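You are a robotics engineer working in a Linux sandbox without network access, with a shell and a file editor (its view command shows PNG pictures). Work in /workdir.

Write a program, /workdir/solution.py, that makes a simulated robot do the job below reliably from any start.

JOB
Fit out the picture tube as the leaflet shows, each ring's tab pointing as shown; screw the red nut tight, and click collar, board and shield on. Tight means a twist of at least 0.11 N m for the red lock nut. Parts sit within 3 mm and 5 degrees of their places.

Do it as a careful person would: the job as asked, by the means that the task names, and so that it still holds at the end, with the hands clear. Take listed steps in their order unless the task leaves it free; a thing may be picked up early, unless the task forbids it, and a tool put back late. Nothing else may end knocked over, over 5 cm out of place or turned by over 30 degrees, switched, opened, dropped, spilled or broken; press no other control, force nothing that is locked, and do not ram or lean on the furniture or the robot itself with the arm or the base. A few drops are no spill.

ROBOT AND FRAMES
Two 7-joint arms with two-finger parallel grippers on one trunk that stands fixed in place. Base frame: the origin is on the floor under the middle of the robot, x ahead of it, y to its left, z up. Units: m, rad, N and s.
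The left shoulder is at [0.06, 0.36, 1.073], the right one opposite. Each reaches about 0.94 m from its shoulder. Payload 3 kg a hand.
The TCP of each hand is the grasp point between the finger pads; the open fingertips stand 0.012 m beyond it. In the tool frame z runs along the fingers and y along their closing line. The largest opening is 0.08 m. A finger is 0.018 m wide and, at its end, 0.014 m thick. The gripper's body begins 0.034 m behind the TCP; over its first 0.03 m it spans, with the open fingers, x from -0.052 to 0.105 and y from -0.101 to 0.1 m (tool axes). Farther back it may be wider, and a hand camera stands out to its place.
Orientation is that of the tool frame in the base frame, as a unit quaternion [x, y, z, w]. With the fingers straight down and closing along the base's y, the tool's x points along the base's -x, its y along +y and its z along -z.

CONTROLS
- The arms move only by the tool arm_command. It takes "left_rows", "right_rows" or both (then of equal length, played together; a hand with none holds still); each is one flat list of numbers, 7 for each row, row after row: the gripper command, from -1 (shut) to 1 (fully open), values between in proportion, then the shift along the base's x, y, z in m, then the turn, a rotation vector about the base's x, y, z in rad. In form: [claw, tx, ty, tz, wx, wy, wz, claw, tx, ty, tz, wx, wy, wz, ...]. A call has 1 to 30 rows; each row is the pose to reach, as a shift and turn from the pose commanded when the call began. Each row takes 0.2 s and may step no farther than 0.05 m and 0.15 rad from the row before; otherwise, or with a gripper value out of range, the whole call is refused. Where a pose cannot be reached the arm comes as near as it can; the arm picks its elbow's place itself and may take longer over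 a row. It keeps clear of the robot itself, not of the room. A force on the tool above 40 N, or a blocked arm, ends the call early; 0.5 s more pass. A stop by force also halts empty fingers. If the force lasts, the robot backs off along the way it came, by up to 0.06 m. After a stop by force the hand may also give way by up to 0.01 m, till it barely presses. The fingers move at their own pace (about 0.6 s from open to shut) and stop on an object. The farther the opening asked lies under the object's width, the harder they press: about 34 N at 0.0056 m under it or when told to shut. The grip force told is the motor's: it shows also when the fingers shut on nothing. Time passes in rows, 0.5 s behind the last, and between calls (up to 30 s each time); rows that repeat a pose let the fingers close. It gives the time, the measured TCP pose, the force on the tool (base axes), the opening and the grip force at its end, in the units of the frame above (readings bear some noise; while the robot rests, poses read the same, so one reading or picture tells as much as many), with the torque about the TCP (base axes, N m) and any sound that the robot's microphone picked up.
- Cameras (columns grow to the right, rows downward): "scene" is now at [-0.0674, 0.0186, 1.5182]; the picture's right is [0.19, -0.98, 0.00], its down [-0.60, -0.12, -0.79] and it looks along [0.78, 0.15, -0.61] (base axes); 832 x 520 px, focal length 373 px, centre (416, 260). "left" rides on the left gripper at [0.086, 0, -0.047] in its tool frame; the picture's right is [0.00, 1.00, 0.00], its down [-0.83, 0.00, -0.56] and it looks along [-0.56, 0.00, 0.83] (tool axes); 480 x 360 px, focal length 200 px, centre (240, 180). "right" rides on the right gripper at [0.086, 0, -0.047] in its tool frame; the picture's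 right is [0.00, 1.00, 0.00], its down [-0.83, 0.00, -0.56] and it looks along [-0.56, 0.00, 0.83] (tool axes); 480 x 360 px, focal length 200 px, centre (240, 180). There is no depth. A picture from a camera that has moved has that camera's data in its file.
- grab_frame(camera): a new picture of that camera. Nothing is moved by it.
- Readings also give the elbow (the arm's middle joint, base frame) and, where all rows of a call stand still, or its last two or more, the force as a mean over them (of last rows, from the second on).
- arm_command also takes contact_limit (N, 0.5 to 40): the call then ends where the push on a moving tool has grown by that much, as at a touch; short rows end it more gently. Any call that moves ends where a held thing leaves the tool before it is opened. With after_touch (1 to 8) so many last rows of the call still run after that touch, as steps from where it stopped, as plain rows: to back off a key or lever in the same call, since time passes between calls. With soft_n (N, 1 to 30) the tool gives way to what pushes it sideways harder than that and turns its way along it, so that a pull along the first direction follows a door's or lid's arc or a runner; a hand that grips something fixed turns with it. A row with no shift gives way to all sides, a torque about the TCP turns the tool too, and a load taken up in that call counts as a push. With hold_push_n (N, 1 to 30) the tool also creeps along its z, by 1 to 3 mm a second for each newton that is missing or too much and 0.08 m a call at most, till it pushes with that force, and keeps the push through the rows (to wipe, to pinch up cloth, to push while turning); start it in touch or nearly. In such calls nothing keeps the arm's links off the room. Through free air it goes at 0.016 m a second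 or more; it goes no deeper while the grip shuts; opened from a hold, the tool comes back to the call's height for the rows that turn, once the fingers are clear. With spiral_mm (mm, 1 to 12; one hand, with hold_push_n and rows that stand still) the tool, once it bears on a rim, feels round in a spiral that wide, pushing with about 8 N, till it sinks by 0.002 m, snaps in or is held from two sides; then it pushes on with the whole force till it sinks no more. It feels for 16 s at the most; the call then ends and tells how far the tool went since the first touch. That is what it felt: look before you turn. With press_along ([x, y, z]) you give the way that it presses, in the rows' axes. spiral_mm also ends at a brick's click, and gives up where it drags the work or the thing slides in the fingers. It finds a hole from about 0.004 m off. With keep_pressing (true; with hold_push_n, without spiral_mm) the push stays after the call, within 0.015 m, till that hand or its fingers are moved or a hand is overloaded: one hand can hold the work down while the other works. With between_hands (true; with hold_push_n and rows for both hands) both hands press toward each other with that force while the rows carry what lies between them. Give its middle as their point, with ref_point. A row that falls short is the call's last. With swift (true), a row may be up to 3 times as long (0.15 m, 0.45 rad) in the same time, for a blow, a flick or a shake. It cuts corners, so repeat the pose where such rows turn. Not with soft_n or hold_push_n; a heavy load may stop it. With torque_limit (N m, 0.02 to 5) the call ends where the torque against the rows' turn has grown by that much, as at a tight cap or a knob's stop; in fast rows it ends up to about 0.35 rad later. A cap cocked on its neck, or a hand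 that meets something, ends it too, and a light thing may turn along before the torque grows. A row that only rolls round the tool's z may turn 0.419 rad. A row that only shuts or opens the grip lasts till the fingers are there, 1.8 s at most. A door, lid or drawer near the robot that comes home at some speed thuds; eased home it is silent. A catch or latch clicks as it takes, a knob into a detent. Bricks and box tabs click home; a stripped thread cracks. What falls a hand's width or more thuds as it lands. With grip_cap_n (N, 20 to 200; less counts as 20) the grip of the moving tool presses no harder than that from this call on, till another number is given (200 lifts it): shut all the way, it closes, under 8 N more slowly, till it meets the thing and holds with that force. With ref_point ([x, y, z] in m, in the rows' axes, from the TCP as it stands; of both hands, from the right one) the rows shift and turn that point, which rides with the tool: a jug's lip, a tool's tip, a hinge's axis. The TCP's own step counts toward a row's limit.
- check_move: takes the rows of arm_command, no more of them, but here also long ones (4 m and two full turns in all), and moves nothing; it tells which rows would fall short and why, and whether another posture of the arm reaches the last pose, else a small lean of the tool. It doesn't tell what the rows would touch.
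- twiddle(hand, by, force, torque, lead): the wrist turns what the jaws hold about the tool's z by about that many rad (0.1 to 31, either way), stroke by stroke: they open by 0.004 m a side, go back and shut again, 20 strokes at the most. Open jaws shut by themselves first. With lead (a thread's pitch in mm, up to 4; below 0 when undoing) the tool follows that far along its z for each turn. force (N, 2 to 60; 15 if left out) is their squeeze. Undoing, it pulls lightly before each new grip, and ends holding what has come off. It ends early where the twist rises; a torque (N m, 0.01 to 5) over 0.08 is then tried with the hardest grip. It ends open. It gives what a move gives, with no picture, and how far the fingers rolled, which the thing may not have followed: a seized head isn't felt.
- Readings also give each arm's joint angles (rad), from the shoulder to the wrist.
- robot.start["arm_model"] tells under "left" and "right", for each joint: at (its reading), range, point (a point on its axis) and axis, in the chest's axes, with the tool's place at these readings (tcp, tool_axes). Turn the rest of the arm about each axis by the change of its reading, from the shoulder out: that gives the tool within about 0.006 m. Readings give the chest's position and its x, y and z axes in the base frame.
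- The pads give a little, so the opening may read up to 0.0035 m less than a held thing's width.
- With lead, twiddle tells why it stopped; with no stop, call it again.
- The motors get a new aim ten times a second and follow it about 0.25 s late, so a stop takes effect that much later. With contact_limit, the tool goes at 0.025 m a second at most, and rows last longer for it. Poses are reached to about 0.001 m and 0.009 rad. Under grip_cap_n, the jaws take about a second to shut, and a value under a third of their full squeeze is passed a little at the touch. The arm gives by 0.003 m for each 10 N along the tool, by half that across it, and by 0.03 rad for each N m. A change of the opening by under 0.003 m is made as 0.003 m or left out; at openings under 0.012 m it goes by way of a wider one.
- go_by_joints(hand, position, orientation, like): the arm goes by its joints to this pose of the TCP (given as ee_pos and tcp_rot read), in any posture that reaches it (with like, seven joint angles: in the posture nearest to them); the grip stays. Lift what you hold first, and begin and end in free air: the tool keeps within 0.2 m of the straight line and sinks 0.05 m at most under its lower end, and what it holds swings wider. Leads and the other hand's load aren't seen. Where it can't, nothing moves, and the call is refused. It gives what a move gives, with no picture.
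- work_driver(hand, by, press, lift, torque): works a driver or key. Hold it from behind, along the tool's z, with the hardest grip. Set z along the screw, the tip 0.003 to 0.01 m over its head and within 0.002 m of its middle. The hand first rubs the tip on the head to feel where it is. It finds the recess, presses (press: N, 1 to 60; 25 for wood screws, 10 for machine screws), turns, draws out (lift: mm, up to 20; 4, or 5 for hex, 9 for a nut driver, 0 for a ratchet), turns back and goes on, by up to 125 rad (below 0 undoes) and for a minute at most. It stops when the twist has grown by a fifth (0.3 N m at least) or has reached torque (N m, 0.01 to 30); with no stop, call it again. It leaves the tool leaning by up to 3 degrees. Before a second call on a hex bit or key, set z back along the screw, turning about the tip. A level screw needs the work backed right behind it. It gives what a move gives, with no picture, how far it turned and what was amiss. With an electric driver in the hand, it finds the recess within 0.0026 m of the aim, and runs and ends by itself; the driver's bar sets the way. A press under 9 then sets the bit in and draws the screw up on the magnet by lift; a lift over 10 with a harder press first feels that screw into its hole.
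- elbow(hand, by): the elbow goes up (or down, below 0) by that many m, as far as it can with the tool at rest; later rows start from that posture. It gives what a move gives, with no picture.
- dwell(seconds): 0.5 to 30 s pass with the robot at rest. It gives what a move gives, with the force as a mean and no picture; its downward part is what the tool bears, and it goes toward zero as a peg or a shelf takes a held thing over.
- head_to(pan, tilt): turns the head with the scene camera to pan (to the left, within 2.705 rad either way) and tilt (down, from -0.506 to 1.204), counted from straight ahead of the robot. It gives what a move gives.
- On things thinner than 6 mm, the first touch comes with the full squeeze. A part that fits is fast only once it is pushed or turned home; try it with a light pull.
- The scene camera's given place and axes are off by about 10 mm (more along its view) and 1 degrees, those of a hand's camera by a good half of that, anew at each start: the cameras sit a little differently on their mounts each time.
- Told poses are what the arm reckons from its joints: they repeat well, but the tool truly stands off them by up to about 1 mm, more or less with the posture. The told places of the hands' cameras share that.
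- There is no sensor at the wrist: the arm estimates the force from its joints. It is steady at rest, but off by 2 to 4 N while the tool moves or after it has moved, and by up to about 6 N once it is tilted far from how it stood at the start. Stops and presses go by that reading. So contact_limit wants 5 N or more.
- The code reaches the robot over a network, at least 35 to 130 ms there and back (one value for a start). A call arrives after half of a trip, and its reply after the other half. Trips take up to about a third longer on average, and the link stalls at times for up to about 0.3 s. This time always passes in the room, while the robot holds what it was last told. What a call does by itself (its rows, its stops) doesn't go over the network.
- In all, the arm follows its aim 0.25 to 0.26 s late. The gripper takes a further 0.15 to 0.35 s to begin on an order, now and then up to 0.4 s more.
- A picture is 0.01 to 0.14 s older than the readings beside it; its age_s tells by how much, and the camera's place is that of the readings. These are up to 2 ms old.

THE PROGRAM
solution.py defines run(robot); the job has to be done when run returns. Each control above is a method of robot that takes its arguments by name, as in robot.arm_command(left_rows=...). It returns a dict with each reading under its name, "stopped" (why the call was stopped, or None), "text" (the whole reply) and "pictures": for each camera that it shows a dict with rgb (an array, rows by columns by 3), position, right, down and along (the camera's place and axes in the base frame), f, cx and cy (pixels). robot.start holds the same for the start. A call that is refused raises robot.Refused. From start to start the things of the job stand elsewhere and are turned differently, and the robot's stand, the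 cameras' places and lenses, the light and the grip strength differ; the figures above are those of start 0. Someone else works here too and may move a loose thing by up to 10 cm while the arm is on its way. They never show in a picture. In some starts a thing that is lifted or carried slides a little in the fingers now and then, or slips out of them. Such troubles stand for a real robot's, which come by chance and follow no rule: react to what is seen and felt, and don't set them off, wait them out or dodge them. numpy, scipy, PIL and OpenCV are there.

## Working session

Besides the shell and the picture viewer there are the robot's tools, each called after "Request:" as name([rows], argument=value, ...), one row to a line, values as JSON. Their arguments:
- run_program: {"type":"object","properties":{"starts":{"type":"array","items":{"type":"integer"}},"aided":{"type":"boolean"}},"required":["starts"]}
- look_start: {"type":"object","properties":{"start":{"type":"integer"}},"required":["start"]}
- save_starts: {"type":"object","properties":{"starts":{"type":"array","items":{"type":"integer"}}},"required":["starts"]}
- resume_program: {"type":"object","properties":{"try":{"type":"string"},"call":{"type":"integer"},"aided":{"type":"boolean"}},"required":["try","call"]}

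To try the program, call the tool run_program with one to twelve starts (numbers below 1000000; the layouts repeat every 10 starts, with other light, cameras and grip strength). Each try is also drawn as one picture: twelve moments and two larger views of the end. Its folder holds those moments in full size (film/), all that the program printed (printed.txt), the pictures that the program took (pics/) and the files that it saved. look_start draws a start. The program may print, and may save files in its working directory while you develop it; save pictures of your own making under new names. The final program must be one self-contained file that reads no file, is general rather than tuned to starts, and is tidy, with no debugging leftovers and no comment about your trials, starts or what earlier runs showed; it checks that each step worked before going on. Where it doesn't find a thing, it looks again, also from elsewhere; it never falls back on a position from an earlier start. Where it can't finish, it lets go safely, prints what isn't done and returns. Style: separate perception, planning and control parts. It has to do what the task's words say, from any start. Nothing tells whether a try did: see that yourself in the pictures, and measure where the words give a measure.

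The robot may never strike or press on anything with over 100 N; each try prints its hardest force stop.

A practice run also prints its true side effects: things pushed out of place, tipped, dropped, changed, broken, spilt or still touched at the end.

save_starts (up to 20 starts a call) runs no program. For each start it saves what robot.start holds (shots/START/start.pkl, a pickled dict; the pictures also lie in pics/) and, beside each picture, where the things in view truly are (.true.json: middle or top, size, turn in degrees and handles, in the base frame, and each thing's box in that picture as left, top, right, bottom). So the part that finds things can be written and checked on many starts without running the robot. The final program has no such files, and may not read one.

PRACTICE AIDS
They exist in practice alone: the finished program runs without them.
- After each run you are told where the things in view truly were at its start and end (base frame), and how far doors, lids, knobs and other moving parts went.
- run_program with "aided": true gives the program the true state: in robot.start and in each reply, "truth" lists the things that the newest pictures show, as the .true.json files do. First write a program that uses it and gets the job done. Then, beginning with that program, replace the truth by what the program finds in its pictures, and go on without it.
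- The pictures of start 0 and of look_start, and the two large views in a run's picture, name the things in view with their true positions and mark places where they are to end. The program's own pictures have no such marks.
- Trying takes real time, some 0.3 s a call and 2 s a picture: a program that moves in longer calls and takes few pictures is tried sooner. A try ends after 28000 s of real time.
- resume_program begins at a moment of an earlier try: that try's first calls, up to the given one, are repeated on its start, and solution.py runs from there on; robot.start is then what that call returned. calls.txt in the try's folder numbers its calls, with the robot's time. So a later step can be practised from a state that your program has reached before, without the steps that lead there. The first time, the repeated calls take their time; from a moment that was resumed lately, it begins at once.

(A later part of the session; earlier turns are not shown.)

```bash
cd /workdir; ls -la . src; cat build.sh; wc -l src/*
```

```text
.:
total 50992
drwxr-xr-x  8 agent agent     4096 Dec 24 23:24 .
drwxr-xr-x 22 root  root      4096 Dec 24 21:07 ..
-rw-r--r--  1 agent agent     4383 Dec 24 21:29 ba.py
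-rw-r--r--  1 agent agent     1733 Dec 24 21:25 base.py
-rw-r--r--  1 agent agent     2744 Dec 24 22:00 base2.py
-rwxr-xr-x  1 agent agent       76 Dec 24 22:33 build.sh
-rw-r--r--  1 agent agent 33203906 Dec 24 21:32 cal.pkl
-rw-r--r--  1 agent agent 16083120 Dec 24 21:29 cal004.pkl
-rw-r--r--  1 agent agent  2745858 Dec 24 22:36 colours.pkl
-rw-r--r--  1 agent agent     3383 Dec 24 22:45 exp.py
-rw-r--r--  1 agent agent      489 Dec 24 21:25 kin.py
-rw-r--r--  1 agent agent    76318 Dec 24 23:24 lib.py
drwxr-xr-x  2 agent agent     4096 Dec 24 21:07 pics
drwxr-xr-x 32 agent agent     4096 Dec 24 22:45 runs
drwxr-xr-x 22 agent agent     4096 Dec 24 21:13 shots
-rw-r--r--  1 agent agent     6127 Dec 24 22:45 solution.py
drwxr-xr-x  2 agent agent     4096 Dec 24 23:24 src
drwxr-xr-x  3 agent agent     4096 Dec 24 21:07 start0
-rw-r--r--  1 agent agent     1282 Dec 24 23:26 t.py
-rw-r--r--  1 agent agent     2114 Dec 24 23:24 t_plan.py
-rw-r--r--  1 agent agent     1844 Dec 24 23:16 t_survey.py
-rw-r--r--  1 agent agent     5804 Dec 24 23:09 tools.py
drwxr-xr-x  2 agent agent     4096 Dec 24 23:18 v

src:
total 100
drwxr-xr-x 2 agent agent  4096 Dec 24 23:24 .
drwxr-xr-x 8 agent agent  4096 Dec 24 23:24 ..
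-rw-r--r-- 1 agent agent   664 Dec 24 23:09 00_head.py
-rw-r--r-- 1 agent agent 12093 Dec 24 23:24 10_geometry.py
-rw-r--r-- 1 agent agent  3777 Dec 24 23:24 20_parts.py
-rw-r--r-- 1 agent agent 11501 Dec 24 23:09 30_camera.py
-rw-r--r-- 1 agent agent 10229 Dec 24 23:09 32_fit.py
-rw-r--r-- 1 agent agent 15034 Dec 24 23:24 34_search.py
-rw-r--r-- 1 agent agent  2355 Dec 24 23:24 40_scene.py
-rw-r--r-- 1 agent agent  5315 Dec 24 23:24 50_kinematics.py
-rw-r--r-- 1 agent agent  3026 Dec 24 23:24 52_grasps.py
-rw-r--r-- 1 agent agent 12324 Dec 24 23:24 54_planner.py
#!/bin/bash
cd /workdir && cat src/*.py > lib.py && python3 -c "import lib"
   24 src/00_head.py
  280 src/10_geometry.py
   71 src/20_parts.py
  218 src/30_camera.py
  179 src/32_fit.py
  280 src/34_search.py
   54 src/40_scene.py
   85 src/50_kinematics.py
   58 src/52_grasps.py
  206 src/54_planner.py
 1455 total
```

```bash
cd /workdir; cat src/00_head.py src/10_geometry.py src/20_parts.py
```

```text
"""Fit out the picture tube: coil, yoke, rings and spacers, nut, collar, board, shield.

The file has five parts: geometry (poses, solids, the parts' shapes), perception (what
the hand cameras show), planning (reach, clearance, grasps), control (arm commands)
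and the job itself.  Lengths are in metres, angles in radians, poses are 4x4 matrices.
"""
import functools
import itertools

import cv2
import numpy as np
from scipy import ndimage, sparse
from scipy.spatial.transform import Rotation

MM = 0.001
DEG = np.pi / 180
UP = np.array([0.0, 0.0, 1.0])
HANDS = ("left", "right")


class Failed(Exception):
    """A step did not work; the message says why."""


# ======================================================================================
# Geometry
# ======================================================================================

def pose(position=(0, 0, 0), turn=(0, 0, 0)):
    """The pose at `position`, turned by the rotation vector `turn`."""
    result = np.eye(4)
    result[:3, :3] = Rotation.from_rotvec(turn).as_matrix()
    result[:3, 3] = position
    return result


def upright(position, yaw=0.0):
    return pose(position, UP * yaw)


def shifted(frame, shift):
    result = frame.copy()
    result[..., :3, 3] += shift
    return result


def raised(frame, height):
    return shifted(frame, np.multiply.outer(height, UP))


def placed_at(frame, position):
    return shifted(frame, position - frame[:3, 3])


def nudged(frame, step):
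    """`frame` shifted by step[:3] and turned about its origin by step[3:], in outer axes."""
    return placed_at(pose(turn=step[3:]) @ frame, frame[:3, 3] + step[:3])


def step_between(start, end):
    """The step for which nudged(start, step) is `end`."""
    turn = Rotation.from_matrix(end[:3, :3] @ start[:3, :3].T).as_rotvec()
    return np.r_[end[:3, 3] - start[:3, 3], turn]


def inverse(frame):
    return np.linalg.inv(frame)


def apply(frame, points):
    return points @ frame[:3, :3].T + frame[:3, 3]


def norm(vectors):
    return np.linalg.norm(vectors, axis=-1)


def unit(vectors):
    return vectors / np.maximum(norm(vectors), 1e-12)[..., None]


def wrap(angle, period=2 * np.pi):
    return (angle + period / 2) % period - period / 2


def yaw_of(frame):
    return np.arctan2(frame[1, 0] - frame[0, 1], frame[0, 0] + frame[1, 1])


def tilt_of(frame):
    return np.arccos(np.clip(frame[2, 2], -1, 1))


def tool_pose(position, yaw=0.0, lean=(0.0, 0.0)):
    """A hand that points down with its camera toward -x, leant about x and y, then turned by `yaw`."""
    return upright(position, yaw) @ pose(turn=(*lean, 0)) @ pose(turn=(0, np.pi, 0))


def yaw_and_lean(tool):
    """The arguments with which tool_pose gives the orientation of `tool`."""
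    hand = tool @ pose(turn=(0, np.pi, 0))
    yaw = yaw_of(hand)
    return yaw, Rotation.from_matrix((upright((0, 0, 0), -yaw) @ hand)[:3, :3]).as_rotvec()[:2]


def spread(low, high, spacing):
    """The middles of equal pieces, about `spacing` long, of the range from low to high."""
    count = max(1, int(round((high - low) / spacing)))
    return low + (np.arange(count) + 0.5) * (high - low) / count


class Box:
    """A block with the given x, y and z ranges in mm, turned by `yaw` about the z axis."""

    def __init__(self, colour, x, y, z, yaw=0.0, sharp=True):
        self.colour, self.sharp = colour, sharp
        self.low, self.high = np.array([x, y, z], float).T * MM
        self.axes = upright((0, 0, 0), yaw)[:3, :3]

    def distance(self, points):
        points = points @ self.axes
        beyond = np.maximum(self.low - points, points - self.high)
        return norm(np.maximum(beyond, 0)) + np.minimum(beyond.max(-1), 0)

    def hit(self, origins, rays):
        """How far each ray goes till it meets the solid (infinite where it misses)."""
        origins, rays = origins @ self.axes, rays @ self.axes + 1e-12
        first, second = (self.low - origins) / rays, (self.high - origins) / rays
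        enter, leave = np.minimum(first, second).max(-1), np.maximum(first, second).min(-1)
        return np.where((enter < leave) & (enter > 0), enter, np.inf)

    def edges(self, eye, spacing):
        """Points and directions of the lines that may show as edges from `eye`."""
        points, directions = [], []
        for axis in range(3):
            others = [a for a in range(3) if a != axis]
            along = spread(self.low[axis], self.high[axis], spacing)
            for corner in itertools.product(*[(self.low[a], self.high[a]) for a in others]):
                line = np.empty((len(along), 3))
                line[:, axis], line[:, others] = along, corner
                points.append(line)
                directions.append(np.tile(np.eye(3)[axis], (len(along), 1)))
        return np.concatenate(points) @ self.axes.T, np.concatenate(directions) @ self.axes.T


class Cone:
    """An upright cylinder or cut cone, maybe with a bore; sizes in mm."""

    def __init__(self, colour, radius, z, bore=0.0, at=(0, 0), sharp=True):
        self.colour, self.sharp = colour, sharp
        self.radii, self.heights = np.broadcast_to(radius, 2) * MM, np.array(z) * MM
        self.bore, self.middle = bore * MM, np.array([*at, 0]) * MM
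        self.slope = np.diff(self.radii)[0] / np.diff(self.heights)[0]

    def _radius(self, z):
        return self.radii[0] + self.slope * (z - self.heights[0])

    def distance(self, points):
        points = points - self.middle
        radial, z = norm(points[..., :2]), points[..., 2]
        side = (radial - self._radius(np.clip(z, *self.heights))) / np.hypot(1, self.slope)
        end = np.maximum(self.heights[0] - z, z - self.heights[1])
        return np.hypot(np.maximum(side, 0), np.maximum(end, 0)) + np.minimum(np.maximum(side, end), 0)

    @staticmethod
    def _within(origins, rays, radius, growth):
        """The stretch of each ray that lies within a radius that grows along it."""
        a = (rays[..., :2] ** 2).sum(-1) - growth ** 2 + 1e-12
        b = (origins[..., :2] * rays[..., :2]).sum(-1) - radius * growth
        c = (origins[..., :2] ** 2).sum(-1) - radius ** 2
        root = np.sqrt(np.maximum(b * b - a * c, 0)) / np.abs(a)
        near, far = -b / a - root, -b / a + root
        return (np.where(a > 0, near, np.where(growth > 0, far, -np.inf)),
                np.where(a > 0, far, np.where(growth > 0, np.inf, near)))

    def hit(self, origins, rays):
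        origins, rise = origins - self.middle, rays[..., 2] + 1e-12
        first, second = ((height - origins[..., 2]) / rise for height in self.heights)
        enter, leave = self._within(origins, rays, self._radius(origins[..., 2]), self.slope * rise)
        enter, leave = np.maximum(enter, np.minimum(first, second)), np.minimum(leave, np.maximum(first, second))
        if self.bore:
            hole, wall = self._within(origins, rays, self.bore, 0.0)
            enter = np.where((hole < enter) & (enter < wall), wall, enter)
        return np.where((enter < leave) & (enter > 0), enter, np.inf)

    def edges(self, eye, spacing):
        points, directions = [], []
        circles = list(zip(self.radii, self.heights)) + [(self.bore, z) for z in self.heights if self.bore]
        for radius, z in circles:
            angles = spread(0, 2 * np.pi, spacing / radius)
            outward = np.c_[np.cos(angles), np.sin(angles), 0 * angles]
            points.append(outward * radius + UP * z)
            directions.append(np.cross(UP, outward))
        eye = eye - self.middle
        cosine = self._radius(eye[2]) / max(norm(eye[:2]), 1e-9)
        if abs(cosine) < 1:
            z = spread(*self.heights, spacing)
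            for angle in np.arctan2(eye[1], eye[0]) + np.arccos(cosine) * np.array([-1, 1]):
                outward = np.array([np.cos(angle), np.sin(angle), 0])
                points.append(np.outer(self._radius(z), outward) + np.outer(z, UP))
                directions.append(np.tile(unit(UP + self.slope * outward), (len(z), 1)))
        return np.concatenate(points) + self.middle, np.concatenate(directions)


class Loop:
    """A level loop of round wire in the shape of a rounded rectangle; sizes in mm."""

    POWER = 5

    def __init__(self, colour, half_sizes, radius):
        self.colour, self.sharp = colour, True
        self.half, self.radius = np.array(half_sizes) * MM, radius * MM

    def _across(self, points):
        """The level offset of points from the wire's middle line, and the way outward."""
        scaled = points[..., :2] / self.half + 1e-9
        size = (np.abs(scaled) ** self.POWER).sum(-1, keepdims=True) ** (1 / self.POWER)
        slope = np.sign(scaled) * np.abs(scaled / size) ** (self.POWER - 1) / self.half
        return (size[..., 0] - 1) / norm(slope), unit(slope)

    def line(self, angles):
        """Points of the middle line at the given bearings, and the wire's direction there."""
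        ways = np.c_[np.cos(angles), np.sin(angles)]
        points = ways / (np.abs(ways / self.half) ** self.POWER).sum(1, keepdims=True) ** (1 / self.POWER)
        outward = np.c_[self._across(points)[1], np.zeros(len(ways))]
        return np.c_[points, np.full(len(ways), self.radius)], np.cross(UP, outward)

    def distance(self, points):
        return np.hypot(self._across(points)[0], points[..., 2] - self.radius) - self.radius

    def hit(self, origins, rays):
        reach = (self.radius - origins[..., 2]) / (rays[..., 2] + 1e-12)
        offset, outward = self._across(origins + reach[..., None] * rays)
        steepness = np.abs(rays[..., 2]) / np.hypot(rays[..., 2], (rays[..., :2] * outward).sum(-1))
        return np.where((np.abs(offset) * steepness < self.radius) & (reach > 0), reach, np.inf)

    def edges(self, eye, spacing):
        points, directions = self.line(spread(0, 2 * np.pi, spacing / self.half.mean()))
        side = unit(np.cross(directions, points - eye)) * self.radius
        return np.r_[points + side, points - side], np.r_[directions, directions]


class Moved:
    """A solid put at another pose."""

    def __init__(self, solid, frame):
        self.colour, self.sharp = solid.colour, solid.sharp
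        self.solid, self.frame, self.back = solid, frame, inverse(frame)

    def distance(self, points):
        return self.solid.distance(apply(self.back, points))

    def hit(self, origins, rays):
        return self.solid.hit(apply(self.back, origins), rays @ self.frame[:3, :3])

    def edges(self, eye, spacing):
        points, directions = self.solid.edges(apply(self.back, eye), spacing)
        return apply(self.frame, points), directions @ self.back[:3, :3]


class Kind:
    """One sort of thing.  Its frame lies at the middle of its underside, with x to its front."""

    def __init__(self, name, shape, period=2 * np.pi, mistakes=()):
        self.name, self.shape = name, shape
        self.period = period  # the turn after which it looks the same; 0 for a round thing
        self.mistakes = mistakes  # turns after which it looks nearly the same
        self.skin = np.concatenate([solid.edges(UP, 6 * MM)[0] for solid in shape])
        self.radius = norm(self.skin[:, :2]).max()
        self.bottom, self.height = self.skin[:, 2].min(), self.skin[:, 2].max()


class Body:
    """A thing of some kind at some pose."""

    def __init__(self, kind, frame):
        self.kind, self.frame = kind, frame

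    def distance(self, points, reach=np.inf):
        """The distance of points from the body; beyond `reach`, a lower bound of it."""
        local = apply(inverse(self.frame), points)
        distances = np.max([norm(local[:, :2]) - self.kind.radius, local[:, 2] - self.kind.height,
                            self.kind.bottom - local[:, 2]], 0)
        near = distances < reach
        if near.any():
            distances[near] = np.min([solid.distance(local[near]) for solid in self.kind.shape], 0)
        return distances


def cast(bodies, eye, rays):
    """How far each ray from `eye` goes, the number of the solid it meets (-1: none), and the solids."""
    reach, index, solids = np.full(len(rays), 1e6), np.full(len(rays), -1), []
    for body in bodies:
        kind, origin, local = body.kind, apply(inverse(body.frame), eye), rays @ body.frame[:3, :3]
        middle, half = (kind.height + kind.bottom) / 2, (kind.height - kind.bottom) / 2
        near = np.flatnonzero(norm(np.cross(local, origin - middle * UP)) < 1.05 * np.hypot(kind.radius, half))
        for number, solid in enumerate(kind.shape if len(near) else ()):
            hits = solid.hit(origin, local[near])
            first = hits < reach[near]
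            reach[near[first]], index[near[first]] = hits[first], len(solids) + number
        solids += kind.shape
    return reach, index, solids


@functools.lru_cache(maxsize=None)
def hand_kind(gap):
    """The palm and the fingers of a hand in its tool frame, with the fingers `gap` mm apart."""
    shape = [Box(None, (-19, 19), (-101, 101), (-100, -34))]
    for side in (-1, 1):
        shape += [Box(None, (-9.5, 9.5), sorted((side * (gap / 2 - 0.5), side * (gap / 2 + 14))), (-10, 12)),
                  Box(None, (-11, 11), sorted((side * (gap / 2 + 1), side * (gap / 2 + 26))), (-34, -8))]
    return Kind("hand", shape)


def magnet_ring(colour):
    return Kind(f"{colour} ring", [Cone(colour, 21.3, (0, 4.2), bore=14.8),
                                   Box(colour, (20.5, 36), (-4.75, 4.75), (0, 4.2))])


TUBE = Kind("tube", [
    Box("dark", (-86, 86), (-106, 106), (0, 18)),
    Box("dark", (-84, 84), (-104, 104), (18, 22), sharp=False),
    Box("dark", (-66, 66), (-80, 80), (22, 48), sharp=False),
    Box("dark", (-56, 56), (-68, 68), (48, 66), sharp=False),
    Cone("dark", (62, 45), (66, 88), sharp=False),
    Cone("grey", (45, 30), (88, 102), sharp=False),
    Cone("grey", (30, 17), (102, 118), sharp=False),
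    Cone("grey", (17, 11), (118, 131), sharp=False),
    Cone("grey", 11, (131, 204)),
    Cone("grey", (11, 8), (204, 206), sharp=False),
    Cone("black", 5, (206, 216)),
    Box("red", (30, 45), (-6, 6), (88, 104)),
    Box("red", (-57, -46), (-9, 9), (70, 84), sharp=False),
    Box("black", (30, 45), (-6, 6), (88, 104), yaw=120 * DEG),
    Box("black", (30, 45), (-6, 6), (88, 104), yaw=-120 * DEG)], mistakes=[np.pi])
COIL = Kind("coil", [Loop("blue", (76.3, 96.3), 5)], np.pi)
YOKE = Kind("yoke", [
    Cone("white", 42.5, (0, 4)),
    Cone("copper", 40.5, (4, 9)),
    Cone("copper", (40.5, 27), (9, 16.5)),
    Cone("black", 26.5, (16.5, 36)),
    Cone("white", 22, (36, 40)),
    Cone("white", 14.3, (40, 76), bore=11.5),
    Box("tan", (23, 31), (-12, 12), (20, 35))])
RINGS = PURPLE, GREEN, YELLOW = [magnet_ring(colour) for colour in ("purple", "green", "yellow")]
SPACER = Kind("spacer", [Cone("white", 19.5, (0, 4.2), bore=14.5)], 0)
NUT = Kind("nut", [Cone("red", 19.7, (0, 9), bore=14.6)], 0)
COLLAR = Kind("collar", [Cone("steel", 15.7, (8.8, 9), bore=11.3), Cone(None, 15.7, (0, 8.8), bore=11.3)], 0)
BOARD = Kind("board", [
    Cone("black", 9, (0, 13)),
    Box("brown", (-33, 33), (-28, 28), (13, 14.5)),
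    Box("black", (-18, 6), (-17, 17), (14.5, 18.5)),
    Box("white", (25.7, 32.3), (-12, 12), (14.5, 22.5)),
    Cone("blue", 2.5, (14.5, 22.5), at=(28, 21)),
    Cone("blue", 2.5, (14.5, 22.5), at=(28, -21))], mistakes=[np.pi])
SHIELD = Kind("shield", [Box("steel", (-13.8, 13.8), (-18.8, 18.8), (13.4, 13.6)),
                         Box(None, (-13.8, 13.8), (-18.8, 18.8), (0, 13.4))], np.pi, [np.pi / 2])
POSTS = Kind("posts", [Cone("black", radius, z, at=(x, y)) for x in (14, -54) for y in (-100, -33.3, 33.3, 100)
                       for radius, z in ((16, (8, 16)), (14, (16, 18.5)))])
TRAY = Kind("ring board", [Box(None, (-92.5, 92.5), (-135, 135), (0, 8)), *POSTS.shape], np.pi)

# The leaflet: each part with its place in the tube's frame, in the order of fitting.
LEAFLET = [(kind, upright(np.array([x, 0, z]) * MM, yaw * DEG)) for kind, x, z, yaw in (
    (COIL, 0, 22, 0), (YOKE, 0, 104, 0),
    (PURPLE, 0, 144, -90), (SPACER, 0, 148.2, 0),
    (GREEN, 0, 152.4, 0), (SPACER, 0, 156.6, 0),
    (YELLOW, 0, 160.8, 90), (SPACER, 0, 165, 0),
    (NUT, 0, 169.2, 0), (COLLAR, 0, 180, 0), (BOARD, 0, 205, 0), (SHIELD, -6, 219.7, 0))]
CLICKING = (COLLAR, BOARD, SHIELD)
SLEEVE_TOP = 180 * MM  # over the table, with the yoke in place
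THREAD_START = 174 * MM  # where the nut's underside meets the thread
LOWEST_OVER_NECK = 183.5 * MM  # the lowest tool point at which the palm clears the neck
FINGERTIP = 12.4 * MM  # beyond the tool point
```

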